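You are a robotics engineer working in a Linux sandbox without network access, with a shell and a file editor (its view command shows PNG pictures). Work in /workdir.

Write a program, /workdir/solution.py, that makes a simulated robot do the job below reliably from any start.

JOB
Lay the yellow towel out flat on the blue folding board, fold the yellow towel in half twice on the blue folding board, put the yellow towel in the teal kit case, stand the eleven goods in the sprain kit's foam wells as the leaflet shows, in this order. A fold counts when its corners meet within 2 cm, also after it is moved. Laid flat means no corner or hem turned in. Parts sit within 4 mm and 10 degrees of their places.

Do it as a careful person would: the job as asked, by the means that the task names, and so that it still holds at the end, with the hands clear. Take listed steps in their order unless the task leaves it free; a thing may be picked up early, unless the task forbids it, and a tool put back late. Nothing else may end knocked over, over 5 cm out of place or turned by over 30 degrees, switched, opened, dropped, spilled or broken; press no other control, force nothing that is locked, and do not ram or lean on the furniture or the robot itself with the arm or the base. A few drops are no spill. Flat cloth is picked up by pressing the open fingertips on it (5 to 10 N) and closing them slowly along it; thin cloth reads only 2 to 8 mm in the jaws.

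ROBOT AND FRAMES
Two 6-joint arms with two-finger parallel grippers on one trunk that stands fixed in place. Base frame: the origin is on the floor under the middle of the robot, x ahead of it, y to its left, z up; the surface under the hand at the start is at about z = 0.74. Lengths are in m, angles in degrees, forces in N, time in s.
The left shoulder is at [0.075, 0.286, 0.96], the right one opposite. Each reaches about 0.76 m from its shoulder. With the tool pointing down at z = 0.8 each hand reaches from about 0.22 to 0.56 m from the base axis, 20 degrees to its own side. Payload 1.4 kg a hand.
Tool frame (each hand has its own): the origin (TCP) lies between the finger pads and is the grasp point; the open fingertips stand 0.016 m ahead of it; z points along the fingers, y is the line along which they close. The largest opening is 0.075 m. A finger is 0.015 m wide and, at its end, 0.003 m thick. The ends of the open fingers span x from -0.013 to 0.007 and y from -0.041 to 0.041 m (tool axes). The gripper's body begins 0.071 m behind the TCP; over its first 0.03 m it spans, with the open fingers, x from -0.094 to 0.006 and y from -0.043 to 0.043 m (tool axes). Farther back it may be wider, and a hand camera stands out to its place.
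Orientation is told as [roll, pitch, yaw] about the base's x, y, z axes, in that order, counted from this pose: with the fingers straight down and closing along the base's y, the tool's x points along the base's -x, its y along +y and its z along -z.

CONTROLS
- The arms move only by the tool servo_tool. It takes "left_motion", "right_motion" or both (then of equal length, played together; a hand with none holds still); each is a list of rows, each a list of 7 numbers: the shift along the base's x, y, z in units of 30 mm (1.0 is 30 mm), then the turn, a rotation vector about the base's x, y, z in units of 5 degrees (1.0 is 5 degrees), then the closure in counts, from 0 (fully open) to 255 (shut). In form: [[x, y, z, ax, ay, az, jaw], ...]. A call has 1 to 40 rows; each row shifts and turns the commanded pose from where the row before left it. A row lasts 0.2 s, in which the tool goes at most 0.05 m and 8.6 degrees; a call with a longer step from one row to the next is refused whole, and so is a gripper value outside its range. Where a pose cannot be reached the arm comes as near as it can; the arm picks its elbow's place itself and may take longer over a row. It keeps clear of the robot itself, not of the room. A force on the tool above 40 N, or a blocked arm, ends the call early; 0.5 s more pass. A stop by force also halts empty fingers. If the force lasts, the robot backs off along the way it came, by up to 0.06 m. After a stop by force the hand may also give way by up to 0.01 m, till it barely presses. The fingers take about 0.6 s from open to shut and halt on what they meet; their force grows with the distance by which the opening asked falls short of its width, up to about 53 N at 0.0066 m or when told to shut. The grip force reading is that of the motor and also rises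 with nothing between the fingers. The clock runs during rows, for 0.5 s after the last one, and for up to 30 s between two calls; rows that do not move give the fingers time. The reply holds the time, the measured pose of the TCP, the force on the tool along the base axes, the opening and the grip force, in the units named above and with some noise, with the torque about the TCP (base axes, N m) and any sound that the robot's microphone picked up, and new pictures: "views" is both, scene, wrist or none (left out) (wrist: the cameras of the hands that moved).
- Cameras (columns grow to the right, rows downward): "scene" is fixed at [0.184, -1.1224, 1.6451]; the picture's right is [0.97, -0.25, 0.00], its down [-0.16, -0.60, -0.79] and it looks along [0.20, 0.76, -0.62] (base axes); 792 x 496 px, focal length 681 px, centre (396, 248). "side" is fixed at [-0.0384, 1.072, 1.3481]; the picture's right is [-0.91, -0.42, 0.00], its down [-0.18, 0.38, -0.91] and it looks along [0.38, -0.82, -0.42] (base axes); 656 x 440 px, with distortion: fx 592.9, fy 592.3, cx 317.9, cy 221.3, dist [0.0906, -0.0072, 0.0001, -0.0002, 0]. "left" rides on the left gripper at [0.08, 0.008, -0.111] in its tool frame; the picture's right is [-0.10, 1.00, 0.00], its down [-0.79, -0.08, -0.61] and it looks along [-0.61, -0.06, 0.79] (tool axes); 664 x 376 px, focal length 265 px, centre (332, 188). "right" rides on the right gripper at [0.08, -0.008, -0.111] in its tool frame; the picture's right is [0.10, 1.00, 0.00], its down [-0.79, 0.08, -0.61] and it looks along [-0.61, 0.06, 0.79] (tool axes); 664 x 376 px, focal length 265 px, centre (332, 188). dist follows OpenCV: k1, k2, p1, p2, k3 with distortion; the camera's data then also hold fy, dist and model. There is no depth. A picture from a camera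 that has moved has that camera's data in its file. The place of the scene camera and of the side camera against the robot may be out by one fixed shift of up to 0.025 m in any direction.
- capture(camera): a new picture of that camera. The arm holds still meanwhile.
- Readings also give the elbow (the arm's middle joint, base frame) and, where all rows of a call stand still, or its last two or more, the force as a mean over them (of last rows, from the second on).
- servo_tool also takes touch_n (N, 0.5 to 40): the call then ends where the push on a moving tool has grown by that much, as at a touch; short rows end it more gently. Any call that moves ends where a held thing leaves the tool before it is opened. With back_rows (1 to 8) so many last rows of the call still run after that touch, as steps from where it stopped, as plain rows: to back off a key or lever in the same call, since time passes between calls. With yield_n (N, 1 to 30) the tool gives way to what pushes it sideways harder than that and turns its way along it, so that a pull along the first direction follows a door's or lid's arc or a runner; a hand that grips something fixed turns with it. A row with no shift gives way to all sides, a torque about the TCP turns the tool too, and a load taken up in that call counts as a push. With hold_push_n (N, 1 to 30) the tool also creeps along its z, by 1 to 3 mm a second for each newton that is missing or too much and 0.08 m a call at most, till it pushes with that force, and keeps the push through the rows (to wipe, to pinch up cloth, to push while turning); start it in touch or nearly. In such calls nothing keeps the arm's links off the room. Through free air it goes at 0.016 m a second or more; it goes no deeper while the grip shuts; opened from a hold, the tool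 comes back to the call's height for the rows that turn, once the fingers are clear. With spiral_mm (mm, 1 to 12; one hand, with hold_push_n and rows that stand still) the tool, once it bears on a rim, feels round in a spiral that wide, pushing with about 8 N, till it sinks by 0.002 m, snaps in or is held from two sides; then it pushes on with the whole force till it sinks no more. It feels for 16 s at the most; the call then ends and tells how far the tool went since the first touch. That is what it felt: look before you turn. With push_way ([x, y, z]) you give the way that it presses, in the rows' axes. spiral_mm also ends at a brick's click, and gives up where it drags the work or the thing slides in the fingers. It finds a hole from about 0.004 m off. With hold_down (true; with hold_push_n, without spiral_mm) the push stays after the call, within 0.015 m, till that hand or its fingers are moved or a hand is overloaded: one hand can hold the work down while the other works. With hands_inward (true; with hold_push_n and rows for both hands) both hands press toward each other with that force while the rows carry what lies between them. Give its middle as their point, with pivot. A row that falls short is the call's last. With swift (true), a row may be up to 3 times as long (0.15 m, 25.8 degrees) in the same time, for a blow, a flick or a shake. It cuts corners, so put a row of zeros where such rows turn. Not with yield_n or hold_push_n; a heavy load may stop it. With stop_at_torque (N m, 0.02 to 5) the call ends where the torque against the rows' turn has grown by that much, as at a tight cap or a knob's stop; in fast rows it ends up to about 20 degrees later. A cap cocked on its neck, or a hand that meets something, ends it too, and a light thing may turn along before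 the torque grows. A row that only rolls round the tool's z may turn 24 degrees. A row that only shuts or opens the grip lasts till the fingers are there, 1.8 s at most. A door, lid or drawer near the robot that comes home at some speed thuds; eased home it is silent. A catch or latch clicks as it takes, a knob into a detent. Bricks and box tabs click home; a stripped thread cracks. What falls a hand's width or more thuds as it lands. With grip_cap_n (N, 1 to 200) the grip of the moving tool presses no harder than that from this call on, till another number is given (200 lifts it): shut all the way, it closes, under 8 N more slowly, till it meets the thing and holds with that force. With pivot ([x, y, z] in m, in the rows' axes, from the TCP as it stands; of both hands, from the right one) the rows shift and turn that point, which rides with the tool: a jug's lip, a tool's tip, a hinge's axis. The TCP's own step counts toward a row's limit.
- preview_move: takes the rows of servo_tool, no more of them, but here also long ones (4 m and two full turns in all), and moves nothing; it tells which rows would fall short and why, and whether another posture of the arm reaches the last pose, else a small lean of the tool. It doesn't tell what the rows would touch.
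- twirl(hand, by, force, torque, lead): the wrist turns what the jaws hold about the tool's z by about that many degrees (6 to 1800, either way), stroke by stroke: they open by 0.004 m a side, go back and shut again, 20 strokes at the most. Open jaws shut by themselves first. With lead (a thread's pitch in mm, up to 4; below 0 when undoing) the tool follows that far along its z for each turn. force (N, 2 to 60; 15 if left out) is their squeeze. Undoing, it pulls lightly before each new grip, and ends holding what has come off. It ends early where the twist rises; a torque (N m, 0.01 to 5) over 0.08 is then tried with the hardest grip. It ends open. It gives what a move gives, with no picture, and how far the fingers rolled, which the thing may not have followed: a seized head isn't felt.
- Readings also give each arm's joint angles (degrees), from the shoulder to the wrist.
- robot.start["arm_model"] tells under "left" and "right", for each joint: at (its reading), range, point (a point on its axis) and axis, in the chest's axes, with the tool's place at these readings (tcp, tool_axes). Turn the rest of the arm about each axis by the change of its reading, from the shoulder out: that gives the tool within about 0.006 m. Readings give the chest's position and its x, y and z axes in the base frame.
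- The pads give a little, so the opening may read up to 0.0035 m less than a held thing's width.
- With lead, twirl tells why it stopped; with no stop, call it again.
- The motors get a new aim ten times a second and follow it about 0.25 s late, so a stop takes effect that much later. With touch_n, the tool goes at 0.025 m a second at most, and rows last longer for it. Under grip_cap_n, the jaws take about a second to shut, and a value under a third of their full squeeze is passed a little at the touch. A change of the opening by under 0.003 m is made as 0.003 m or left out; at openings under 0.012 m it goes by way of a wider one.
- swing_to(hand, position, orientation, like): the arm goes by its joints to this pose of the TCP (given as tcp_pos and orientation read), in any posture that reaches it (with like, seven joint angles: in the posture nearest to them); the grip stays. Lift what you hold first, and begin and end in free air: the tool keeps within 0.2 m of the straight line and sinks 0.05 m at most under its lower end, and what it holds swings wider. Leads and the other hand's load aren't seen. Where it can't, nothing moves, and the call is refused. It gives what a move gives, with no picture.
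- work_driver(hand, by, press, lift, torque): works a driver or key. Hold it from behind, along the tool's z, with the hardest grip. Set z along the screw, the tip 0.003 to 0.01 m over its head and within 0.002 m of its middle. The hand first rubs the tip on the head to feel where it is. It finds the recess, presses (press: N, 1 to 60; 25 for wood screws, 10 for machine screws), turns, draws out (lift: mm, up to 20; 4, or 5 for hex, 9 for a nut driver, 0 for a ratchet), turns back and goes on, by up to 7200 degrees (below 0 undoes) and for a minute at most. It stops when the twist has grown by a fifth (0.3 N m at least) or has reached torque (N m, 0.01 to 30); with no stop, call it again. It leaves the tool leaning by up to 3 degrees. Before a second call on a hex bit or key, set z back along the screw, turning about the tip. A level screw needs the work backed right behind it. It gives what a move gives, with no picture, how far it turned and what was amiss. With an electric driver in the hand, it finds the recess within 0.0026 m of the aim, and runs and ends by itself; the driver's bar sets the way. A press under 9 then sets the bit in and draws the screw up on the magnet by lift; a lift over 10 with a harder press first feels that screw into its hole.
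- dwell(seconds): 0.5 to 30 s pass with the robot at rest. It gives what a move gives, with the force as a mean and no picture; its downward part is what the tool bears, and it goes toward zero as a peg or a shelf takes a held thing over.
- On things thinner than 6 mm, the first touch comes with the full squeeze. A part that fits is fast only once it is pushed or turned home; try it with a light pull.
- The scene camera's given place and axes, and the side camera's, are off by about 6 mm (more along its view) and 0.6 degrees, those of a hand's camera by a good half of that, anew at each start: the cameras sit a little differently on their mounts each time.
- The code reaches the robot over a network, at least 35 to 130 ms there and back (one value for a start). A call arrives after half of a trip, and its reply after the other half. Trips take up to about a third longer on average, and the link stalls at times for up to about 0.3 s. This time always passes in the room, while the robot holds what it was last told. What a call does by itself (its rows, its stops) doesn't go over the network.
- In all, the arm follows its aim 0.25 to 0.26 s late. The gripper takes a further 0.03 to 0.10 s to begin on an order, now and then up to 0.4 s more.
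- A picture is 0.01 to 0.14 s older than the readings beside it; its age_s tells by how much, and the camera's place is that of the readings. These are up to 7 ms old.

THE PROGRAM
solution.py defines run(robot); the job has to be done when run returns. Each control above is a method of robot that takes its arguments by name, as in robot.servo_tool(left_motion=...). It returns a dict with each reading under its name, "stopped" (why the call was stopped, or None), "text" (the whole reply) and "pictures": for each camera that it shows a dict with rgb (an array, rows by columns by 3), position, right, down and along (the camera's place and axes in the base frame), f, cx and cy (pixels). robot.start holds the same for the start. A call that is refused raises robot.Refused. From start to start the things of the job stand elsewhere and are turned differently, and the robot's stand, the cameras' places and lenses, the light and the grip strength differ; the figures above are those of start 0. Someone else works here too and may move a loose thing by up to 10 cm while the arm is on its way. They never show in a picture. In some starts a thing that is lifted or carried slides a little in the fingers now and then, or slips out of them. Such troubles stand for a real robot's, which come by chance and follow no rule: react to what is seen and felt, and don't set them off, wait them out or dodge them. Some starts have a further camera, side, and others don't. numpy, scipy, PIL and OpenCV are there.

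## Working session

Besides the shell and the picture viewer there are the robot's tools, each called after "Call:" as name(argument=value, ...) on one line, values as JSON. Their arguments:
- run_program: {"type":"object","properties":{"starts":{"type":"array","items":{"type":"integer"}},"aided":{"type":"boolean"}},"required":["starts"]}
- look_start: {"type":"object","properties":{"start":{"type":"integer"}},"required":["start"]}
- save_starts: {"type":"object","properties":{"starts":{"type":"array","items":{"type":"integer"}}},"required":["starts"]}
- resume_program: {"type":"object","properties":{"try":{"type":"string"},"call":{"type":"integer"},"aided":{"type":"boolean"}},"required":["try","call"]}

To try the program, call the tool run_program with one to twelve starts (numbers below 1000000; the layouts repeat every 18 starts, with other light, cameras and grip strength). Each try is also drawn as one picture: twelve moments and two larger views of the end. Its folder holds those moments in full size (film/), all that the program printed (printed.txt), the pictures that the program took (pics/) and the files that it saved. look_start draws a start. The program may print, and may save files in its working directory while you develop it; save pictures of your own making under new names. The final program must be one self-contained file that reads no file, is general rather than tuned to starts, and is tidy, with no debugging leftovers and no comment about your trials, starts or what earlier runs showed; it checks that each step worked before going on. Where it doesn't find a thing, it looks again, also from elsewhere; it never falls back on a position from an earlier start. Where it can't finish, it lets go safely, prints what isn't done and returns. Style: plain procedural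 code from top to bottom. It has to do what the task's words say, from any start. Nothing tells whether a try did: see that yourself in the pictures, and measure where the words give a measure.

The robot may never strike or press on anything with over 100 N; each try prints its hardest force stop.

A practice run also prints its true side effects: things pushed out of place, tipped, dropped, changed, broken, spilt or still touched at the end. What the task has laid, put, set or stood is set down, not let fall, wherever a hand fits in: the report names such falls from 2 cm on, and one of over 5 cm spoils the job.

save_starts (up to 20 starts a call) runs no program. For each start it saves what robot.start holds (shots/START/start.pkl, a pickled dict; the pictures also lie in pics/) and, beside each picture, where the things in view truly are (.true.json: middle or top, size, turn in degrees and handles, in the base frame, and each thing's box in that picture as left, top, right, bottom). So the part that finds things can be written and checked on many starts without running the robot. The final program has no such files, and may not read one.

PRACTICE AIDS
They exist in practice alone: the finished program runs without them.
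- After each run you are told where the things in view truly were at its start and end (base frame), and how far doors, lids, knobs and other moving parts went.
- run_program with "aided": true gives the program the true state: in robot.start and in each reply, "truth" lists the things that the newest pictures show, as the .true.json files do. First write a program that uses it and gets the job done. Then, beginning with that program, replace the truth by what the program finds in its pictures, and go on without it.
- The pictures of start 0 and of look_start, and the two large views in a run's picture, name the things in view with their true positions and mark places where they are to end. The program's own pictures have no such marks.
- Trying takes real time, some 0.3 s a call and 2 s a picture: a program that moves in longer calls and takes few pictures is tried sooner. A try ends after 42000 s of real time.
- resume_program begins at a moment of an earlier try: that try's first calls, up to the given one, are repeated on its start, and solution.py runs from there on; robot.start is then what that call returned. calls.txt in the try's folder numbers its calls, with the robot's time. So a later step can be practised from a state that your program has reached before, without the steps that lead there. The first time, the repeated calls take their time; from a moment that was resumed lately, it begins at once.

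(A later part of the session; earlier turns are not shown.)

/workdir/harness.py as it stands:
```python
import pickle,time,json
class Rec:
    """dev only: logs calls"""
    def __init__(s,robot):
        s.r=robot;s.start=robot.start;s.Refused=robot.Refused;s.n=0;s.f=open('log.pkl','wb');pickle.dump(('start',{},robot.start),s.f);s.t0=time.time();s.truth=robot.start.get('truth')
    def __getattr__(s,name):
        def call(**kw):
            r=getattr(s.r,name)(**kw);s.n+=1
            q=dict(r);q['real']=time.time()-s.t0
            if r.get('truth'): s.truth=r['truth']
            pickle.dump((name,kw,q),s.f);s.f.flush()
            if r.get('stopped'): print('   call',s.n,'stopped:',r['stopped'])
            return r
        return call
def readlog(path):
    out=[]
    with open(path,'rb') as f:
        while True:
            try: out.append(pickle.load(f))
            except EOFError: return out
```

```bash
cd /workdir; cat src/d_cloth_sight.py; sed -n 1,200p src/e_towel.py
```

```text
# -------------------------------------------------------------------------------------- seeing the towel

TOWEL_SIDES, MAP_STEP = np.array([0.27, 0.30]), 0.0015


def towel_shape(views, layers=1):
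    """The towel's outline as points 2 mm apart, anticlockwise, and which of them were clearly seen."""
    grid = level_grid(S.x[BOARD] - [0, 0.1, 0], BOARD_HALF + [0.1, 0.2], MAP_STEP)
    towel, ground, sure = np.zeros((3,) + grid.shape[:2], bool)
    for view in views:
        free = np.zeros(grid.shape[:2], bool)
        for z in (BOARD_Z, BOARD_Z + min(0.007 * layers - 0.0035, 0.02)):
            uv = project(view, at_height(grid, z))
            seen, yellow = in_sight(view, uv), sample(view.yellow, uv) > 0.45
            towel |= seen & yellow
            free |= seen & ~yellow & (sample(grow(view.blue | view.teal | view.pale, 2), uv) > 0.5)
        ground |= free
        sure |= free & (sight_error(view.pose[0], at_height(grid, BOARD_Z)) < 0.007)
    patches = ndimage.label(grow(grow(towel & ~ground, -2), 2))[0]
    sizes = np.bincount(patches.ravel(), minlength=2)[1:]
    if sizes.max() * MAP_STEP ** 2 < 0.02 * TOWEL_SIDES.prod():
        return None
    mask = ndimage.binary_fill_holes(towel & ~ground & grow(patches == sizes.argmax() + 1, 4))
    cells = max(cv2.findContours(mask.astype(np.uint8), cv2.RETR_EXTERNAL, cv2.CHAIN_APPROX_NONE)[0], key=len)[:, 0]
    line = ndimage.gaussian_filter1d(grid[cells[:, 1], cells[:, 0]], 1, axis=0, mode="wrap")
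    run = np.r_[0, np.cumsum(norm(np.diff(line, axis=0)))]
    even = np.arange(0, run[-1], 0.002)
    clear = grow(sure, 3)[cells[:, 1], cells[:, 0]]
    return SimpleNamespace(outline=np.c_[np.interp(even, run, line[:, 0]), np.interp(even, run, line[:, 1])],
                           clear=np.interp(even, run, clear) > 0.5,
                           spread=mask.sum() * MAP_STEP ** 2 / TOWEL_SIDES.prod(), views=views)


def cross(a, b):
    return a[..., 0] * b[..., 1] - a[..., 1] * b[..., 0]


def corner_at(shape, index):
    """The outline at an index as a corner: its point, its two hems, and whether it is a clean right angle."""
    tip, middles, hems, waves = shape.outline[index], [], [], []
    for side in (1, -1):
        points = np.take(shape.outline, index + side * np.arange(4, 21), 0, mode="wrap")
        middles.append(points.mean(0))
        hems.append(unit(points[9:].mean(0) - points[:8].mean(0)))
        waves.append(np.abs(cross(points - middles[-1], hems[-1])).max())
    meeting = middles[0] + hems[0] * cross(middles[1] - middles[0], hems[1]) / max(cross(*hems), 1e-3)
    sharp = norm(meeting - tip) < 0.008 and cross(*hems) > np.cos(20 * DEG)
    clean = sharp and max(waves) < 0.003 and np.take(shape.clear, index + np.arange(-12, 13), mode="wrap").all()
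    return SimpleNamespace(point=meeting if sharp else tip, hems=hems, index=index, clean=clean)


def corners_of(shape):
    """Every clearly seen place where the outline bends sharply outward."""
    ahead, behind = (np.roll(shape.outline, count, 0) - shape.outline for count in (-10, 10))
    bend = np.pi - (heading_of(behind) - heading_of(ahead)) % (2 * np.pi)
    peaks = (bend == ndimage.maximum_filter1d(bend, 21, mode="wrap")) & (bend > 35 * DEG) & shape.clear
    return [corner_at(shape, index) for index in np.flatnonzero(peaks)]


def outermost(shape, scores):
    """The corner of the outline that scores highest, clean ones being preferred."""
    best = np.where(shape.clear, scores, scores - 1).argmax()
    rivals = [c for c in corners_of(shape) if scores[c.index] > scores[best] - (0.025 if c.clean else 0.008)]
    return max(rivals, key=lambda c: scores[c.index] + 0.02 * c.clean, default=corner_at(shape, best))


def bulge(shape, a, b):
    """How far the outline strays from the straight line on its way from one corner to the next."""
    points = np.roll(shape.outline, -a.index, 0)[:(b.index - a.index) % len(shape.outline) + 1]
    return np.abs(cross(points - a.point, unit(b.point - a.point))).max()


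def four_corners(shape):
    """The outline's near right, far right, far left and near left corners."""
    yaw = wrap(cv2.minAreaRect(shape.outline.astype(np.float32))[2] * DEG, np.pi / 2)
    return [outermost(shape, shape.outline @ direction(yaw + turn * DEG)) for turn in (-135, -45, 45, 135)]


def sides_of(corners):
    points = np.array([corner.point for corner in corners])
    return norm(np.roll(points, -1, 0) - points)


def lies_flat(shape):
    corners = four_corners(shape)
    missing = min((np.tile(order, 2) - sides_of(corners) for order in (TOWEL_SIDES, TOWEL_SIDES[::-1])), key=norm)
    return (all(corner.clean for corner in corners) and missing.max() < 0.016 and shape.spread > 0.94
            and max(bulge(shape, corners[i - 1], corners[i]) for i in range(4)) < 0.012)


def folded_as(shape, size, slack):
    """Whether the outline is a full rectangle that is about this deep and this long."""
    corners = four_corners(shape)
    way = heading_of(corners[2].point + corners[3].point - corners[0].point - corners[1].point)
    extent = np.ptp(to_frame(np.array([0, 0, way - np.pi / 2]), shape.outline), axis=0)
    return ((extent - size < slack).all() and (extent - size > -0.02).all()
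            and shape.spread * TOWEL_SIDES.prod() > 0.8 * extent.prod())


def survey_towel(hand, points, layers=1, wanted=None):
    """Look at some points, then from elsewhere until the wanted part of the towel's outline is clear."""
    views, tried = [], []
    for _ in range(6):
        views.append(look_at(hand, at_height(points, BOARD_Z), BOARD_Z + 0.13, tried))
        shape = towel_shape(views, layers)
        if shape is None:
            points = patch(S.x[BOARD][:2] + [0, (0, -0.3, 0.15)[len(views) % 3]], 0.18)
            continue
        unclear = ~shape.clear & (wanted(shape.outline) if wanted else True)
        if unclear.sum() < 5:
            break
        points = np.vstack([shape.outline[unclear][::4] + 0.015 * direction(a * np.pi / 2) for a in range(4)])
    if shape is None:
        raise Stuck("the towel is not to be seen")
    return shape


def look_again(hand, corner, layers=1, within=0.03):
    """A corner as a hand's camera sees it from where it is now, or None where it shows none."""
    shape = towel_shape([look(hand)], layers)
    found = [c for c in corners_of(shape) if norm(c.point - corner.point) < within] if shape else []
    return min(found, key=lambda c: norm(c.point - corner.point), default=None)


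# ------------------------------------------------------------------------------------ handling the towel

BESIDE, PINCHED, TOWEL_TIME = 0.017, 0.031, 1800


def cloth_grip(hand, point, inward, width, depth, layers, turns=(-10, 10), heading=None, other=None):
    """How to pinch the cloth at some depth within a point; the outer finger dips beside an edge of so many layers."""
    dip = np.arcsin(0.0022 * (layers + 1) / width) if layers else 0.0
    turns, sides, tilts = combinations(np.linspace(*turns, 9) * DEG, [1, -1], np.arange(-40, 60, 2.5) * DEG)
    headings = inward + turns + sides * np.pi / 2
    axes = rot_z(headings) @ rot_x(-sides * dip) @ attitude(0, tilts)
    middles = at_height(point + depth * direction(inward + turns), BOARD_Z + 0.003 * max(layers, 1))
    cost = 2 * turns ** 2 + (tilts - 8 * DEG) ** 2 + (0 if heading is None else 0.2 * wrap(headings - heading) ** 2)
    pose, cost = easiest(hand, middles, axes, cost, width, S.q[OTHER[hand]] if other is None else other)
    inner = np.sign(pose[1][:2, 1] @ direction(inward))
    return SimpleNamespace(pose=pose, cost=cost, width=width, pin=FINGERTIPS + [0, inner * width / 2, 0],
                           inward=at_height(inner * pose[1][:2, 1], 0.0))


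def corner_grips(choices):
    """How to pinch corners, each chosen with one of its two hems and a heading for the hand."""
    grips = {}
    for hand in sorted(choices, reverse=True):
        corner, hem, heading = choices[hand]
        other = OTHER[hand]
        if other in choices:
            posture = joints_for(other, grips[other].pose if grips else rest_pose(other))
        else:
            posture = S.q[other]
        inward = heading_of(corner.hems[hem]) + (np.pi / 2, -np.pi / 2)[hem]
        grips[hand] = cloth_grip(hand, corner.point + BESIDE * corner.hems[hem], inward, 0.039, 0.0125, 1,
                                 ((-45, 10), (-10, 45))[hem], heading, posture)
        grips[hand].corner = corner.point
    return grips


def cost_of(grips):
    return sum(grip.cost for grip in grips.values())


def holds_cloth(hand):
    return 0.001 < opening(hand) < 0.04


def hover(grips):
    for hand in sorted(grips):
        if not np.isfinite(cost_of(grips)) or not travel(hand, shifted(grips[hand].pose, 0.075 * UP), grips[hand].width):
            raise Missed("the cloth is out of reach")


def press_and_close(grips):
    """Press the open fingertips on the cloth and close them slowly; notes in each grip where it took hold."""
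    glide({hand: [shifted(grip.pose, 0.035 * UP), shifted(grip.pose, 0.001 * UP)] for hand, grip in grips.items()},
          [0.025, 0.015], {hand: grip.width for hand, grip in grips.items()}, free=False)
    if "out of reach" in S.reply["text"]:
        raise Missed("the cloth is out of reach")
    bear_down(grips, 6)
    for hand, grip in grips.items():
        grip.spot = (tool_pose(hand)[0] + tool_pose(hand)[1] @ grip.pin)[:2]
    rows = int(max(grip.width for grip in grips.values()) / 0.0048)
    if not work_jaws({hand: np.linspace(opening(hand), 0, rows) for hand in grips}, hold_push_n=7, push_way=[0, 0, -1]):
        work_jaws({hand: np.zeros(2) for hand in grips}, free=False)
    for hand, grip in grips.items():
        grip.shut, grip.tip, grip.heading, grip.roll = tool_pose(hand), tip_of(hand), heading_now(hand), roll_now(hand)


def pinch(grips):
    """Take hold of the cloth and lift it a little; a hand that closes on nothing tries again farther in."""
    if not np.isfinite(cost_of(grips)):
        raise Missed("the cloth is out of reach")
    empty = grips
    for _ in range(3):
        press_and_close(empty)
        empty = {hand: grip for hand, grip in empty.items() if not holds_cloth(hand)}
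        for grip in empty.values():
            grip.pose = shifted(grip.pose, 0.007 * grip.inward)
        if not empty:
            break
    else:
        raise Missed("the fingers closed on nothing")
    lifts = {}
    for hand, grip in grips.items():
        slack = 0.004 * unit(tip_of(OTHER[hand]) - tip_of(hand)) * (S.jaw[OTHER[hand]] == 0)
        lifts[hand] = [shifted(grip.shut, slack + at_height(0.6 * (grip.spot - grip.tip[:2]), 0.035))]
    carry_cloth(lifts, 0.015)


def carry_cloth(plans, stride):
    """Move the hands through their poses, making sure that they keep hold of the cloth."""
    done = pursue(paths_through(plans, stride))
    if not all(holds_cloth(hand) for hand in plans):
        raise Missed("the towel slipped")
    if not done:
        raise Missed("the arm was stopped")


def pinch_corners(choices):
    """Pinch corners after a close look at them; gives the grips."""
    hover(corner_grips(choices))
    seen = {hand: look_again(hand, choice[0]) for hand, choice in choices.items()}
    if any(seen[hand] is None and choices[hand][0].clean for hand in choices):
        raise Missed("the corner is not where it was")
    grips = corner_grips({hand: (seen[hand] or corner, *rest) for hand, (corner, *rest) in choices.items()})
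    pinch(grips)
    return grips


def lead(ways, stride=0.03):
    """Lead the fingertips of one hand or both, with the cloth, through stops; gives their last poses."""
    plans = {}
    for hand, stops in ways.items():
        plans[hand], costs = zip(*[pose_for_tip(hand, *stop) for stop in stops])
        if not np.isfinite(costs).all():
            raise Missed("the towel's way is out of reach")
    carry_cloth(plans, stride)
    return {hand: poses[-1] for hand, poses in plans.items()}


def let_go(hands, sweep=(0, 0)):
    """Open the fingers and draw them off the cloth, sweeping its hem outward."""
    away = at_height(sweep, 0.0)
    start = {hand: (tool_pose(hand), min(max(opening(hand), 0.004), 0.03)) for hand in hands}
    steps = np.array([(0, 0, 0.008), (0.05, 0.001, 0.016), (0.12, 0.002, 0.024), (0.2, 0.004, 0.032),
                      (0.3, 0.006, 0.04), (0.5, 0.006, 0.04), (0.75, 0.007, 0.04), (0.95, 0.012, 0.04),
                      (1, 0.028, 0.04), (0.9, 0.05, 0.04), (0.7, 0.075, 0.04), (0.6, 0.09, 0.04)])
    pursue({hand: [joints_for(hand, shifted(pose, share * away + z * UP)) for share, z, _ in steps]
            for hand, (pose, _) in start.items()}, {hand: width + steps[:, 2] for hand, (_, width) in start.items()})


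def give_up_grips():
    """Set down on the board whatever the hands still hold of the towel."""
    tips = {hand: tip_of(hand) for hand in HANDS if S.jaw[hand] == 0 and holds_cloth(hand)}
    if not tips:
        return
    middle, plans = np.mean(list(tips.values()), 0), {}
    room = BOARD_HALF - (0.1 if middle[2] > BOARD_Z + 0.06 else 0.02)
    shift = np.clip(middle[:2], S.x[BOARD][:2] - room, S.x[BOARD][:2] + room) - middle[:2]
    for hand, tip in tips.items():
        stops = [pose_for_tip(hand, at_height(tip[:2] + shift, z), heading_now(hand)) for z in (tip[2], BOARD_Z + 0.025)]
        plans[hand] = [pose if np.isfinite(cost) else tool_pose(hand) for pose, cost in stops]
    glide(plans, 0.025)
    let_go(tips)


def lay_out(ends, headings, way, length, drag, low=0.014, tilt=10 * DEG):
    """Let the cloth hang from the hands, then draw it along `way` over the board till they are at their ends."""
    ways = {}
    for hand, end in ends.items():
        stops = [(length + drag - 0.04, length + 0.03), (length + drag, length + 0.03),
                 (length + drag - 0.025, length), (0.045, low + 0.03), (0, low)]
        ways[hand] = [(at_height(end - back * direction(way), BOARD_Z + z), headings[hand], 0,
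                       tilt if hand == "right" else 10 * DEG) for back, z in stops]
        first = 0.75 * tip_of(hand) + 0.25 * ways[hand][0][0]
        ways[hand].insert(0, (at_height(first, BOARD_Z + 0.55 * length), heading_now(hand)))
    return lead(ways, [0.03, 0.035, 0.015, 0.015, 0.025, 0.02])


# --------------------------------------------------------------------------------- laying the towel flat

def on_board(points, margin):
    return outside_box(to_frame(S.x[BOARD], points), BOARD_HALF).max() < margin


def near_right(depth):
    """Where the near right corner of a towel of this depth lies best for both arms."""
    near, right = S.x[BOARD][:2] - BOARD_HALF
    return np.array([np.clip(0.266, near + 0.018, near + 2 * BOARD_HALF[0] - depth - 0.006), right + 0.02])


def lay_sheet(span, hem, headings):
    """Lay the towel, held beside the ends of a hem this long, from the near side of the board to the far side."""
    depth = TOWEL_SIDES[int(hem < TOWEL_SIDES.mean() - 0.004)]
    end = near_right(depth) + [depth - PINCHED, (TOWEL_SIDES.sum() - depth - span) / 2 + 0.003]
    settle(lay_out({"right": end, "left": end + [0, span - 0.006]}, headings, 0, depth - PINCHED, 0.04), 0.004)
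    let_go(HANDS, (0.03, 0))


def pick_up(shape):
    """Pinch the towel with the left hand near its outline: if a corner shows, a little way along a hem from that."""
    middle, S.picks = shape.outline.mean(0), S.picks + 1
    scores = norm(shape.outline - middle) + 0.02 * unit(shape.outline - middle) @ direction(2.4 * S.picks)
    start = outermost(shape, scores)
    spots = [start.point + 0.07 * start.hems[i] + 0.024 * start.hems[1 - i] for i in (S.picks % 2, 1 - S.picks % 2)]
    spots = spots * int(start.clean) + [point + 0.028 * unit(middle - point)
                                        for point in [start.point, *shape.outline[np.argsort(-scores)[::10]]]]
    for spot in spots + [middle]:
        local = to_frame(S.x[CASE], spot)
        if outside_box(local, CASE_HALF) > 0.035 or outside_box(local - BAY_MIDDLE, BAY_HALF) < -0.035:
            grips = {"left": cloth_grip("left", spot, heading_of(middle - spot), 0.036, 0, 0, (-80, 80), 0)}
            if np.isfinite(cost_of(grips)):
                hover(grips)
                seen = towel_shape(shape.views + [look("left")])
                if seen is None or seen.spread < 0.75 * shape.spread:
                    raise Missed("the towel has been moved")
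                return pinch(grips)
    raise Missed("the towel is out of reach")
```

```bash
cd /workdir; sed -n 200,400p src/e_towel.py; cat towdev.py devlib.py
```

```text
def draw_tail():
    """Draw the towel out over the board with the left hand, so that a corner trails; gives that corner."""
    line = near_right(0.2) + [0.085, 0.035]
    lay_out({"left": line + [0, 0.36]}, {"left": 0}, np.pi / 2, 0.385, 0.08, 0.02)
    held = tip_of("left")[:2]
    shape = survey_towel("right", patch(line + [0, 0.05], 0.1), wanted=lambda points: points[:, 1] < line[1] + 0.17)
    tail = outermost(shape, norm(shape.outline - held))
    if norm(tail.point - held) < 0.25:
        raise Missed("the towel hangs too short")
    return tail


def unfurl(shape):
    """Get from a heap to two neighbouring corners: the one that trails, and the one that hangs lowest beside it."""
    pick_up(shape)
    tail = draw_tail()
    choice = min(({"right": (tail, hem, None)} for hem in (0, 1)), key=lambda choice: cost_of(corner_grips(choice)))
    span = norm(pinch_corners(choice)["right"].spot - tip_of("left")[:2])
    end = near_right(0.2) + [0.02, 0.025]
    lay_out({"right": end, "left": end + [0, span - 0.004]}, {"right": 30 * DEG, "left": 0}, np.pi, 0.22, 0.05,
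            tilt=35 * DEG)
    let_go(["left"])
    shape = survey_towel("left", patch(end + [0.17, span / 2], 0.12), wanted=lambda points: points[:, 0] > end[0] + 0.1)
    apex = outermost(shape, shape.outline[:, 0])
    grip = pinch_corners({"left": (apex, 1, heading_of(apex.hems[1]) + np.pi)})["left"]
    span = np.clip(norm(grip.spot - tip_of("right")[:2]), *TOWEL_SIDES - 0.05)
    lay_sheet(span, span + 0.035, {"right": 10 * DEG, "left": 90 * DEG})


def best_hem(shape):
    """The whole straight hem with two clean corners that the hands can best take, as a choice for each hand."""
    corners, best, choice = [corner for corner in corners_of(shape) if corner.clean], np.inf, None
    for left, right in zip(corners, corners[1:] + corners[:1]):
        length = norm(left.point - right.point)
        if TOWEL_SIDES[0] - 0.035 < length < TOWEL_SIDES[1] + 0.012 and bulge(shape, left, right) < 0.025:
            for pair in ({"left": (left, 0), "right": (right, 1)}, {"left": (right, 1), "right": (left, 0)}):
                way = heading_of(pair["left"][0].point - pair["right"][0].point)
                pair = {hand: (*pair[hand], way) for hand in HANDS}
                cost = cost_of(corner_grips(pair)) + wrap(way - np.pi / 2) ** 2
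                if cost < best and abs(wrap(way - np.pi / 2)) < 105 * DEG:
                    best, choice = cost, pair
    return choice


def spread_out(shape):
    """Bring the towel nearer to lying flat: lay it anew by one of its hems if one shows, else unfurl it."""
    choice = best_hem(shape) if shape.spread > 0.6 and S.relaid < 3 else None
    S.relaid = S.relaid + 1 if choice else 0
    if choice:
        left, right = map(pinch_corners(choice).get, HANDS)
        lay_sheet(norm(left.spot - right.spot), norm(left.corner - right.corner), dict.fromkeys(HANDS, np.pi / 2))
    else:
        unfurl(shape)
    return patch(near_right(0.285) + 0.14, 0.15)


def near_corners(corners):
    way = heading_of(corners[3].point - corners[0].point)
    return {"right": (corners[0], 1, way), "left": (corners[3], 0, way)}


def ready_to_fold(shape):
    """Whether the towel lies flat, on the board, and where the hands can fold it."""
    corners = four_corners(shape)
    points = np.array([corner.point for corner in corners])
    far_end = at_height(points[1] + [-PINCHED, BESIDE], BOARD_Z + 0.014)
    return (lies_flat(shape) and on_board(points, 0.005) and abs(heading_of(points[1] - points[0])) < 20 * DEG
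            and cost_of(corner_grips(near_corners(corners))) < 3 and pose_for_tip("right", far_end, np.pi / 2)[1] < 2)


# ------------------------------------------------------------------------------------- folding the towel

def flip(grips, goals, layers, stagger):
    """Carry the pinched corners over in a bow and lay them on their goals, `stagger` to the left of them."""
    way = heading_of(sum(goals[hand].point - grip.corner for hand, grip in grips.items()))
    low = 0.004 + 0.009 * layers
    for shares, heights in (((0.15, 0.32, 0.52), (0.7, 0.93, 1)), ((0.7, 0.87, 0.97), (0.88, 0.58, 0.3))):
        starts = {hand: grip.spot for hand, grip in grips.items()}
        ends = {hand: from_frame(np.r_[goals[hand].point, way],
                                 to_frame(np.r_[grip.corner, way], grip.spot) * [-1, 1] + [0, stagger])
                for hand, grip in grips.items()}
        if len(grips) == 2:
            excess = max(norm(ends["left"] - ends["right"]) - norm(starts["left"] - starts["right"]), -0.003) + 0.003
            for hand in HANDS:
                starts[hand] = starts[hand] - SIDE[hand] * 0.004 * direction(way + np.pi / 2)
                ends[hand] = ends[hand] - SIDE[hand] * excess / 2 * direction(way + np.pi / 2)
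        high = np.mean([norm(ends[hand] - starts[hand]) for hand in grips]) / 2 + 0.007 * layers - 0.009
        turns = {hand: 2 * wrap(way - np.pi / 2 - grip.heading, np.pi) for hand, grip in grips.items()}
        poses = lead({hand: [(at_height(starts[hand] + share * (ends[hand] - starts[hand]), BOARD_Z + height * high),
                              grip.heading + share * np.clip(turns[hand], -0.4, 0.4))
                             for share, height in zip(shares, heights)] for hand, grip in grips.items()}, 0.02)
        if shares[-1] < 0.9:
            for hand in grips:
                seen = look_again(hand, goals[hand], layers, 0.045) or goals[hand]
                if norm(seen.point - goals[hand].point) < 0.007:
                    seen.point = (seen.point + goals[hand].point) / 2
                goals[hand] = seen
    poses = {hand: (at_height(ends[hand], BOARD_Z + low) - axes @ FINGERTIPS, axes) for hand, (_, axes) in poses.items()}
    carry_cloth({hand: [pose] for hand, pose in poses.items()}, 0.01)
    settle(poses, 0.0025)
    let_go(grips, (0.035 * layers - 0.005) * direction(way))


def first_fold(shape):
    """Fold the near hem onto the far one, with a hand beside each corner."""
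    corners = four_corners(shape)
    sides = sides_of(corners)
    S.size = TOWEL_SIDES if sides[0] + sides[2] < sides[1] + sides[3] else TOWEL_SIDES[::-1]
    flip(pinch_corners(near_corners(corners)), {"right": corners[1], "left": corners[2]}, 1, 0.005)
    return patch(shape.outline.mean(0) + [0.07, 0], (0.08, 0.16))


def pinch_side(shape, side, beside, layers, width):
    """Pinch all layers on the left or the right side, some way from the far corner; gives the corners and the grip."""
    for close_look in (True, False):
        corners = four_corners(shape)
        far, near = (corners[i].point for i in ((2, 3) if side > 0 else (1, 0)))
        grip = cloth_grip("left", far + beside * unit(near - far), heading_of(near - far) + side * np.pi / 2,
                          width, width / 2 - 0.003, layers)
        if close_look:
            hover({"left": grip})
            before, shape = shape, towel_shape(shape.views + [look("left")], layers)
            if shape is None or shape.spread < 0.8 * before.spread:
                raise Missed("the towel has been moved")
    grip.corner = far
    pinch({"left": grip})
    if opening("left") < 0.0029 * layers:
        carry_cloth({"left": [shifted(grip.shut, at_height(grip.spot - grip.tip[:2], 0.008))]}, 0.015)
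        let_go(["left"], -0.06 * grip.inward)
        raise Missed("the fingers did not take all layers")
    return corners, grip


def second_fold(shape):
    """Fold the strip's right end onto its left end."""
    corners, grip = pinch_side(shape, -1, 0.055, 2, 0.055)
    flip({"left": grip}, {"left": corners[2]}, 2, 0)
    return patch(shape.outline.mean(0) + [0, 0.07], 0.085)


def put_in_case(shape):
    """Carry the folded towel by its hems, near its four corners, and lay it in the case's bay."""
    find_case("right")
    park("right")
    corners, grip = pinch_side(shape, 1, 0.035, 4, 0.058)
    depth, length = sides_of(corners).reshape(2, 2).mean(0)
    hang = length - 0.02
    first = np.r_[corners[2].point, heading_of(corners[2].point - corners[3].point)]

    def lead_in(frame, stops, stride):
        lead({"left": [(at_height(from_frame(frame, to_frame(first, grip.tip) - [0, right]), BOARD_Z + z),
                        grip.heading + frame[2] - first[2], share * grip.roll) for right, z, share in stops]}, stride)

    def bay():
        return np.r_[from_frame(S.x[CASE], BAY_MIDDLE + [depth / 2, length / 2 + 0.005]), S.x[CASE][2]]

    lead_in(first, [(0.3 * hang, 0.7 * hang, 0.5), (0.7 * hang, hang + 0.01, 0), (0.8 * hang, hang + 0.05, 0)], 0.02)
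    lead_in(bay(), [(hang + 0.015, hang + 0.05, 0)], 0.025)
    look("scene")
    lead_in(bay(), [(hang + 0.015, hang + 0.015, 0), (hang - 0.025, hang - 0.02, 0), (0.3 * hang, 0.5 * hang, 0.5),
                    (0.01, 0.04, 1), (0, 0.016, 1)], 0.015)
    let_go(["left"], 0.025 * direction(S.x[CASE][2] + np.pi / 2))
    return patch(from_frame(S.x[CASE], BAY_MIDDLE), 0.1)


def has_reached(stage, shape):
    """Whether the towel lies flat (0), folded once (1), folded twice (2), or so folded in the case (3)."""
    if stage < 1:
        return stage < 0 or ready_to_fold(shape)
    if stage < 3:
        return folded_as(shape, S.size / [2, stage], 0.022) and on_board(shape.outline, 0.015)
    in_bay = outside_box(to_frame(S.x[CASE], shape.outline) - BAY_MIDDLE, BAY_HALF).max() < 0.003
    return folded_as(shape, S.size / 2, 0.022) and in_bay


def pack_towel():
    """Look at the towel and take the next step with it, starting over where a step has gone wrong."""
    S.picks = S.relaid = 0
    stages, layers, points, begun = [-1], 1, patch(near_right(0.285) + 0.14, 0.15), S.reply["clock"]
    while S.reply["clock"] - begun < TOWEL_TIME:
        park("right")
        shape = survey_towel("left", points, layers)
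        hoped = [stages[-1] + 1] + [stages[-1]] * (len(set(stages[-3:])) > 1) + [-1]
        stage = next(each for each in hoped if has_reached(each, shape))
        if stage == 3:
            return
        stages.append(stage)
        try:
            points = (spread_out, first_fold, second_fold, put_in_case)[stage + 1](shape)
            layers = (1, 2, 4, 4)[stage + 1]
        except Missed:
            give_up_grips()
            points, layers = patch(shape.outline.mean(0), 0.14), (1, 1, 2, 4)[stage + 1]
    raise Stuck("the towel does not come to lie neatly")
# dev wrappers for the towel: log every survey / pinch / miss with the truth
LIMIT=[70*60]
def slim(v): return dict(camera=v.camera,rgb=v.rgb.astype(np.uint8),pose=v.pose,f=v.f,centre=v.centre,hidden=v.hidden>0,located=v.located,gain=(cv2.GaussianBlur(v.rgb,(0,0),.7)[100,300]+2)/v.shade[100,300])
def xygap():
    C=corners_true();D=norm((C[:,None]-C)[...,:2])*1000;return np.sort(D[np.triu_indices(4,1)]).round().astype(int)
def CT(): return ((corners_true()-[0,0,.746])*1000).round().astype(int).tolist()
def wrapper(name):
    def deco(f):
        old=globals()[name];globals()[name]=lambda *a,**k:f(old,*a,**k)
    return deco
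DEV=SimpleNamespace(stage=-1,n=0)
@wrapper('survey_towel')
def _(old,hand,points,layers=1,wanted=None):
    if wanted is None and time.time()-S.robot.t0>LIMIT[0]: raise Stuck('dev time')
    shape=old(hand,points,layers,wanted);T=true_towel();NOTE[0]+=1;tag=('tail' if hand=='right' else 'apex') if wanted else 'bay' if layers==4 and shape.outline[:,1].mean()<S.x[BOARD][1]-.2 else 'L%d'%layers
    r=cv2.minAreaRect(shape.outline.astype(np.float32))
    P('\n[%s m%d c%d t%d r%d sp%.2f/%s v%s]'%(tag,NOTE[0],S.robot.n,S.reply['clock'],(time.time()-S.robot.t0)/60,shape.spread,T['lies_open'],''.join(str(int(v.located)) for v in shape.views)),*((xygap()[[1,5]],CT(),np.round(r[1],3)) if layers>1 else ()))
    cv2.imwrite('m%02d.png'%NOTE[0],map_image(shape,[c.point for c in corners_of(shape) if c.clean],T,'%d.%d %s %s'%(start_no(),NOTE[0],tag,T['lies_open']))[...,::-1])
    if wanted is None:
        extra=[]
        if layers>1 and shape.spread<.6:
            c=four_corners(shape)[2].point
            try: extra=[slim(look_at('left',at_height(patch(c-.025,.045),BOARD_Z+.015),BOARD_Z+.075,[]))]
            except Stuck: pass
        pickle.dump(dict(views=[slim(v) for v in shape.views],extra=extra,T=T,x=S.x,layers=layers,size=getattr(S,'size',None)),open('s%02d.pkl'%NOTE[0],'wb'));snapshot('snap%03d.pkl'%S.robot.n) if layers>1 or shape.spread>.94 else 0
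    return shape
@wrapper('press_and_close')
def _(old,grips):
    old(grips);P('close',*['%s %.1f t%d'%(h[0],opening(h)*1000,np.arccos(-g.pose[1][2,2])/DEG) for h,g in grips.items()])
@wrapper('pinch')
def _(old,grips):
    old(grips);S.robot.capture(camera='scene');P('held',*['%s %.1f d%s'%(h[0],opening(h)*1000,np.sort((norm(corners_true()-tip_of(h))*1000).round().astype(int))[:2]) for h in grips])
@wrapper('give_up_grips')
def _(old):
    P('MISSED',sys.exc_info()[1],(S.reply['stopped'] or '')[:70],re.findall(r'out of reach[^\n]*',S.reply['text'])[:1],[opening(h) for h in HANDS]);old()
@wrapper('flip')
def _(old,grips,goals,layers,stagger):
    P('flip',layers,[(h[0],(g.corner*1000).round(),((g.spot-g.corner)*1000).round(),(goals[h].point*1000).round()) for h,g in grips.items()]);DEV.flip=goals;old(grips,goals,layers,stagger)
@wrapper('let_go')
def _(old,hands,sweep=(0,0)):
    if DEV.__dict__.get('flip'):
        S.robot.capture(camera='scene');P('end',[(h[0],(tip_of(h)*1000).round(),(DEV.flip[h].point*1000).round()) for h in hands if h in DEV.flip],CT());DEV.flip=None
    old(hands,sweep)
import re
import sys,os,pickle,traceback
from harness import *
np.set_printoptions(precision=3,suppress=True,linewidth=220)
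F=open('dev.txt','w') if '/runs/' in os.getcwd() else sys.stdout
def P(*a): print(*a,file=F,flush=True)
def start_no(): return int(os.getcwd().split('start')[-1].split('_')[0])
def true_towel():
    T=[t for t in (S.robot.truth or []) if 'towel' in t['name']]
    return T[0] if T else None
def map_image(shape,marks=(),T=None,title=''):
    g=level_grid(from_frame(S.x[CASE],BAY_MIDDLE) if 'bay' in title else S.x[BOARD],.23,.0015)[::-1,::-1];im=np.zeros(g.shape[:2]+(3,),np.float32)
    for v in shape.views[::-1]:
        uv=project(v,at_height(g,BOARD_Z+.002));m=in_sight(v,uv);im[m]=sample(v.rgb,uv)[m]
    im=np.ascontiguousarray(im.astype(np.uint8));px=lambda p:tuple(np.round((g[0,0]-np.asarray(p)[:2])[::-1]/.0015).astype(int).tolist())
    for p,c in zip(shape.outline[::2],shape.clear[::2]): cv2.circle(im,px(p),0,(0,255,0) if c else (255,0,255))
    for p in marks: cv2.drawMarker(im,px(p),(255,255,255),0,9)
    if T:
        for k,p in enumerate(T['own_corners']): cv2.circle(im,px(p),4,(255,0,0));cv2.putText(im,'%d:%d'%(k,p[2]*1000-746),tuple(np.array(px(p))+5),0,.35,(255,255,255))
    cv2.putText(im,title,(3,12),0,.42,(255,80,80));return im
NOTE=[0]
def note(tag,shape=None,marks=()):
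    T=true_towel();NOTE[0]+=1
    P(tag,'call',S.robot.n,'t',S.reply['clock'],'real %d'%(time.time()-S.robot.t0),'open',[opening(h) for h in HANDS],'spread %.2f views %s clear %.2f'%(shape.spread,[int(v.located) for v in shape.views],shape.clear.mean()) if shape else '',T and (T['lies_open'],T['own_corners']))
    if shape is not None: cv2.imwrite('m%02d.png'%NOTE[0],map_image(shape,marks,T,'%d %s %s'%(start_no(),tag,T and T['lies_open']))[...,::-1])
def snapshot(path=None):
    d={k:v for k,v in S.__dict__.items() if k!='robot'};d['_truth']=S.robot.truth;d['_n']=S.robot.n
    d['reply']={k:v for k,v in d['reply'].items() if k not in('pictures','arm_model')}
    pickle.dump(d,open(path or 'snap%03d.pkl'%S.robot.n,'wb'));P('snapshot',S.robot.n)
def restore(robot,path):
    S.__dict__.clear();d=pickle.load(open('/workdir/runs/'+path,'rb'));S.robot=robot;robot.truth=d.pop('_truth');robot.n=d.pop('_n');S.__dict__.update(d)
def run_no(): return int(os.path.basename(os.getcwd()).split('_')[0])
def shot(cam,tag):
    p=S.robot.capture(camera=cam)['pictures'][cam];NOTE[0]+=1;im=np.ascontiguousarray(p['rgb'][...,::-1])
    if cam in HANDS: im=im[68:,178:486]
    cv2.putText(im,'%d %s %s'%(run_no(),cam,tag),(3,12),0,.42,(80,80,255));cv2.imwrite('m%02d.png'%NOTE[0],im)
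def corners_true(): return np.array(true_towel()['own_corners'])
def report(tag,hands):
    S.robot.capture(camera='scene')
    P('  ',tag,[(h,np.sort((norm(corners_true()-tip_of(h))*1000).round())[:2],opening(h)) for h in hands])
def gaps(tag,shape):
    C=corners_true();D=norm(C[:,None]-C)*1000
    r=cv2.minAreaRect(shape.outline.astype(np.float32))
    P('GAPS',tag,np.sort(D[np.triu_indices(4,1)]).round(),'xy',np.sort(norm((C[:,None]-C)[...,:2])[np.triu_indices(4,1)]*1000).round()[[1,5]],((C-[0,0,.746])*1000).round().astype(int).tolist(),'rect',np.round(r[1],4),'sides',sides_of(four_corners(shape)))
def resume(robot,snap,n=None):
    restore(robot,snap);take_readings(robot.start)
    if n: robot.n=n
    for h in HANDS:
        S.aim[h]=forward(h,S.q[h]);S.doubt[h][:,0,0]+=(2*DEG)**2;S.jaw[h]=OPEN if opening(h)>.07 else opening(h) if opening(h)>.012 else 0
def wide(cam,tag):
    p=S.robot.capture(camera=cam)['pictures'][cam];NOTE[0]+=1;im=np.ascontiguousarray(p['rgb'][...,::-1])
    im=im[100:300,232:432] if cam in HANDS else im
    im=cv2.resize(im,(308,308),interpolation=cv2.INTER_CUBIC)
    cv2.putText(im,'%d %s %s'%(run_no(),cam,tag),(3,12),0,.42,(80,80,255));cv2.imwrite('m%02d.png'%NOTE[0],im)
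def watch(cam,point,half,tag):
    v=make_view(cam,S.robot.capture(camera=cam)['pictures'][cam]);NOTE[0]+=1
    uv=project(v,np.asarray(point,float));r=max(half*v.f/norm(point-v.pose[0]),12)
    im=cv2.resize(cv2.getRectSubPix(v.rgb,(int(2*r),int(2*r)),tuple(uv.tolist())),(308,308),interpolation=cv2.INTER_CUBIC).clip(0,255).astype(np.uint8)[...,::-1].copy()
    cv2.putText(im,'%d %s %s'%(run_no(),cam,tag),(3,12),0,.42,(80,80,255));cv2.imwrite('m%02d.png'%NOTE[0],im)
def full(cam,tag):
    p=S.robot.capture(camera=cam)['pictures'][cam];NOTE[0]+=1;im=cv2.resize(np.ascontiguousarray(p['rgb'][:300,150:514,::-1]),(308,308),interpolation=cv2.INTER_AREA)
    cv2.putText(im,'%d %s %s'%(run_no(),cam,tag),(3,12),0,.42,(80,80,255));cv2.imwrite('m%02d.png'%NOTE[0],im)
```

```bash
cd /workdir; cat src/g_goods.py | sed -n 1,230p
```

```text
# --------------------------------------------------------------------------------------- planning a grip
# A hold is the right tool's pose in a good's axes. A place is a foot and axes that a good is to have.

PAD = np.array([0.001, 0.0, 0.010])
GRIP_DEPTH = {"bandage": 0.016, "jar": 0.013, "can": 0.022, "roll": 0.005, "box": 0.017, "vial": 0.015}
HEADINGS, TILTS = np.arange(0, 360, 7.5) * DEG, np.arange(-60, 101, 2.5) * DEG
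FINGER_GAP = 0.006


def distance_to(good, points):
    half = half_size(good.kind)
    local = (points - good.foot) @ good.axes - half * UP
    if good.kind == "box":
        return outside_box(local, half)
    return outside_box(stack(norm(local[..., :2]), local[..., 2]), half[1:])


def finger_points(width):
    """Points all over the two fingers, in the tool's axes."""
    rings = FINGER.reshape(4, 4, 3)
    rings = np.vstack([np.linspace(a, b, count, endpoint=False) for a, b, count in zip(rings, rings[1:], (4, 3, 2))]
                      + [rings[3:]])
    backs = np.linspace(rings[:, 1], rings[:, 3], 5).reshape(-1, 3)
    points = np.vstack([rings[:, 0], backs]) + [0, width / 2, 0]
    return np.vstack([points, points * [1, -1, 1]])


def body_points():
    """Points on the underside of the right hand's body and round its camera, in the tool's axes."""
    palm = stack(*combinations(np.linspace(-0.094, 0.006, 6), np.linspace(-0.045, 0.045, 6), [-0.06]))
    back = stack(*combinations([-0.094, 0.006], np.linspace(-0.045, 0.045, 4), [-0.08, -0.1, -0.13, -0.16]))
    camera = S.mount["right"][0] + stack(*combinations(*[(-0.012, 0.012)] * 3))
    return np.vstack([palm, back, camera, S.mount["right"][0] - np.outer([0.03, 0.05], [1, 0, 0])])


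def placed(points, pose):
    return pose[0][..., None, :] + points @ np.swapaxes(pose[1], -1, -2)


def goods_gap(points, but):
    """The least distance from each set of points to all the goods but one."""
    near = [good for good in S.goods if good is not but and norm(points[..., :2] - good.foot[:2]).min() < 0.12]
    return np.min([np.full(points.shape[:-2], 0.05)] + [distance_to(good, points).min(-1) for good in near], 0)


def ground_gap(points):
    return (points[..., 2] - ground_under(points)).min(-1)


def leaflet_line():
    """The leaflet stands beyond this x and leans away from the robot."""
    return S.x[BOARD][0] + BOARD_HALF[0] + 0.02


def crowding(gap, wanted):
    return np.where(gap > 0, 3 * np.maximum(1 - gap / wanted, 0) ** 2, np.inf)


def holds_on(kind, depth, short):
    """The holds on a good, some way below its top and short of its middle, for each tilt and each heading."""
    headings = np.arange(4) * np.pi / 2 if kind == "box" else HEADINGS
    axes = attitude(headings, TILTS[:, None])
    return (GOODS[kind][1] - depth) * UP - axes @ PAD - short * at_height(axes[..., 2], 0.0), axes


def width_of(kind, hold):
    """How wide a good is between the fingers."""
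    return 2 * np.where((kind == "box") & (np.abs(hold[1][..., 0, 1]) > 0.7), BOX_HALF[0], GOODS[kind][0])


def pose_at(place, hold):
    return place.foot + turned(place.axes, hold[0]), place.axes @ hold[1]


def hold_costs(good, place, holds, gap):
    """What it costs to have holds on a good at places, with the fingers `gap` from its sides."""
    tcp, axes = pose_at(place, holds)
    axes = np.broadcast_to(axes, tcp.shape + (3,))
    q, above = (joints_for("right", (tcp + rise * UP, axes)) for rise in (0, 0.08))
    cost = np.maximum(2 * strain_of("right", q), strain_of("right", above))
    cost += crowding(np.minimum(body_gap("right", q), body_gap("right", above)), 0.016) * 0.7
    widths = np.broadcast_to(width_of(good.kind, holds), cost.shape)
    farthest = max(leaflet_line(), place.foot[..., 0].max() + 0.03)
    for width in np.unique(widths):
        for part, air in ((finger_points(width + 2 * gap), 0.0), (body_points(), 0.007)):
            pick = np.isfinite(cost) & (widths == width)
            if pick.any():
                points = placed(part, (tcp[pick], axes[pick]))
                ahead = (farthest + 0.35 * (points[..., 2] - TABLE_Z) - points[..., 0]).min(-1)
                cost[pick] += crowding(goods_gap(points, good) - air, 0.009) + crowding(ahead, 0.006) / 3
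                cost[pick] += crowding(ground_gap(points) - air + 0.005, air + 0.006) / 2
    sight = np.linspace(S.mount["right"][0], PAD + 0.02 * UP, 12)[2:-2]
    return cost + 0.7 * (goods_gap(placed(sight, (tcp, axes)), good) < 0.006)


def well_place(index):
    foot = at_height(from_frame(S.x[CASE], WELLS[index][1]), FLOOR_Z)
    return SimpleNamespace(foot=foot, axes=rot_z(S.x[CASE][2]))


def entry(index, ways):
    """The places by which a good enters its well: leaning toward a way, low edge first, on to the wall, upright."""
    kind, well = WELLS[index][0], well_place(index)
    lean, bias = (16 if kind == "vial" else 12) * DEG, 0.004 if kind == "box" else 0.003
    dip = lean * norm(half_size(kind)[:2]) / np.sqrt(2) * (1.35 if kind == "box" else 1)
    way = rot_z(ways + S.x[CASE][2])
    stops = [(-bias, dip + 0.009, 1), (-bias, dip + 0.0025, 1), (-bias, -0.0015, 1), (0.002, -0.0045, 1),
             (0.003, -0.008, 0.35), (0.001, FLOOR_Z - FOAM_Z, 0)]
    return [SimpleNamespace(foot=at_height(well.foot, FOAM_Z + z) + along * way[..., 0],
                            axes=way @ rot_y(share * lean) @ rot_z(-ways)) for along, z, share in stops]


def entry_costs(good, index, holds):
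    """The ways in which a good may lean into a well, and what each costs with each of some holds."""
    ways = (np.arange(4) + 0.5) * np.pi / 2 if good.kind == "box" else np.arange(8) * np.pi / 4
    place = entry(index, ways[:, None])[3]
    skin = placed(np.vstack([points for _, points, _ in surface(good.kind, 0.004)]), (place.foot, place.axes))
    sideways = direction(ways) @ holds[1][:, :2, 1].T
    return ways, hold_costs(good, place, holds, 0) + crowding(goods_gap(skin, good), 0.004) - 0.5 * sideways ** 2 + 0.5


def free_spots(good):
    """The roomiest spots on the table at three distances that suit the right hand, and what each costs."""
    spots = at_height(level_grid((0.42, -0.35), (0.12, 0.18), 0.03).reshape(3, -1, 2), TABLE_Z)
    room = np.minimum(goods_gap(spots[..., None, :] + 0.01 * UP, good),
                      outside_box(to_frame(S.x[CASE], spots), CASE_HALF) - 0.02)
    costs = crowding(room - GOODS[good.kind][0], 0.025) + 30 * norm(spots[..., :2] - [0.38, -0.36]) ** 2
    return spots[range(3), costs.argmin(1)], costs.min(1)


def plan_move(good, index=None):
    """The cheapest way to move a good to a well or else to a free spot: its cost and the holds at both ends."""
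    spots = [(resting(good.kind, spot[:2], 0, 0), cost) for spot, cost in zip(*free_spots(good))]
    if posture_of(good):
        spots += [(resting(good.kind, spots[0][0].foot[:2], side * 110 * DEG, posture_of(good)), 3) for side in (1, -1)]
    best = SimpleNamespace(cost=np.inf)
    for depth, short, extra in ((1, 0, 0), (0.45, 0, 1.5), (0.3, 0.009 if good.kind == "box" else 0.004, 4)):
        if best.cost < extra:
            break
        holds = holds_on(good.kind, max(depth * GRIP_DEPTH[good.kind], 0.002), short)
        taking = hold_costs(good, good, holds, FINGER_GAP) + extra + 1 - good.match
        for tcp, axes in S.missed:
            alike = np.trace(axes.T @ good.axes @ holds[1], axis1=-2, axis2=-1) > 1 + 2 * np.cos(20 * DEG)
            taking += 0.8 * alike * (norm(pose_at(good, holds)[0] - tcp) < 0.03)
        taking += ((TILTS[:, None] - 12 * DEG) / (50 * DEG if index is None else 25 * DEG)) ** 2
        taking += 20 * (good.axes @ holds[1])[..., 2, 1] ** 2
        turns = np.arange(taking.shape[1])
        turns = np.abs(wrap(turns - turns[:, None], len(turns)))
        changes = np.where((good.kind == "box") & (turns % 2 == 1) & (index is not None), np.inf, 0.003 * turns)
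        for place, cost in spots if index is None else [(well_place(index), 0)]:
            pairs = taking[:, :, None] + hold_costs(good, place, holds, 0.0025)[:, None] + changes + cost
            costs = pairs.min(1)
            pick = np.unravel_index(np.argsort(costs, None)[:80], costs.shape)
            costs = costs[pick]
            if index is not None:
                costs += entry_costs(good, index, (holds[0][pick], holds[1][pick]))[1].min(0)
            if costs.min() < best.cost:
                tilt, last = np.array(pick)[:, costs.argmin()]
                first = pairs[tilt, :, last].argmin()
                take, leave = ((holds[0][tilt, i], holds[1][tilt, i]) for i in (first, first if index is None else last))
                best = SimpleNamespace(cost=costs.min(), good=good, index=index, take=take, leave=leave)
    return best


def plan_for(index):
    """The next move toward filling a well: straight there, or by way of a free spot where the grip is awkward."""
    loose = [good for good in S.goods if good.well is None]
    fitting = [good for good in loose if good.kind == WELLS[index][0]]
    best = min((plan_move(good, index) for good in fitting), key=lambda plan: plan.cost)
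    neighbours = [good for good in loose if any(0 < norm(good.foot - other.foot) < 0.09 for other in fitting)]
    for goods, limit in ((fitting, 2.9), (neighbours, 99)):
        if best.cost > limit:
            plans = [plan_move(good) for good in goods if not good.shifted]
            best = min([best] + plans, key=lambda plan: plan.cost + 1.5 * (plan is not best))
    if not np.isfinite(best.cost):
        see_goods(look_from_above(at_height(patch(fitting[0].foot, 0.04), TABLE_Z + 0.03), S.looked_from, 0.88))
        if len(S.looked_from) > 4:
            raise Stuck(f"there is no way to take the {WELLS[index][0]}")
        raise Missed("a good seems out of reach")
    return best


# ------------------------------------------------------------------------------------- handling the goods

def cross_over(pose, width):
    """Take the right hand to a pose: up, over all that stands in the way and clear of the leaflet, and down."""
    now, held = tool_pose("right"), S.held
    points = [finger_points(max(width, opening("right"))), body_points()]
    points = np.vstack(points + ([(outline_points(held.kind) - held.hold[0]) @ held.hold[1]] if held else []))
    turning = norm(vector_of(pose[1] @ now[1].T)) > 30 * DEG or norm(pose[0] - now[0]) > 0.05
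    for height in np.arange(0, 0.25, 0.012) + min(now[0][2], pose[0][2]):
        ends = [(np.array([np.clip(0.21, x, x + 0.02), y, max(z, height)]), axes) for (x, y, z), axes in (now, pose)]
        inner = [(np.r_[np.clip(place[0], 0.23, leaflet_line() - 0.11), place[1:]], axes) for place, axes in ends]
        route = [ends[0], *(inner if turning else []), ends[1]]
        across = np.vstack([np.linspace(joints_for("right", a), joints_for("right", b),
                                        3 * int(np.ceil(way_between("right", a, b) / 0.035)) + 1)[1:]
                            for a, b in zip(route, route[1:])] + [joints_for("right", ends[1])] * 3)
        swept = placed(points, real_pose("right", S.x[PART["right"]], across, S.play["right"], S.slack["right"]))
        if min(goods_gap(swept, held).min(), ground_gap(swept).min()) > 0.014:
            break
    rise = paths_through({"right": [ends[0]]}, 0.025)["right"]
    sink = [joints_for("right", blend(ends[1], pose, share))
            for share in shares_of(way_between("right", ends[1], pose), 0.025, True)]
    path = rise + list(across[2:-3:3]) + sink
    done = pursue({"right": path}, {"right": np.where(np.arange(len(path)) < len(rise), S.jaw["right"], width)})
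    check_hold()
    return done


def check_hold():
    """Keep the held good's pose up to date with the hand, and notice when it has slipped out."""
    good = S.held
    if good:
        tcp, axes = tool_pose("right")
        good.axes = axes @ good.hold[1].T
        good.foot = tcp - good.axes @ good.hold[0]
        if opening("right") < 0.5 * width_of(good.kind, good.hold):
            S.held, S.search = None, tcp[:2]
            forget(good)
            raise Missed("a good has slipped out")


def look_at_goods():
    """A picture by the right hand, with the seated goods following the case and the held one the hand."""
    check_hold()
    view = look("right")
    check_hold()
    for good in S.goods:
```

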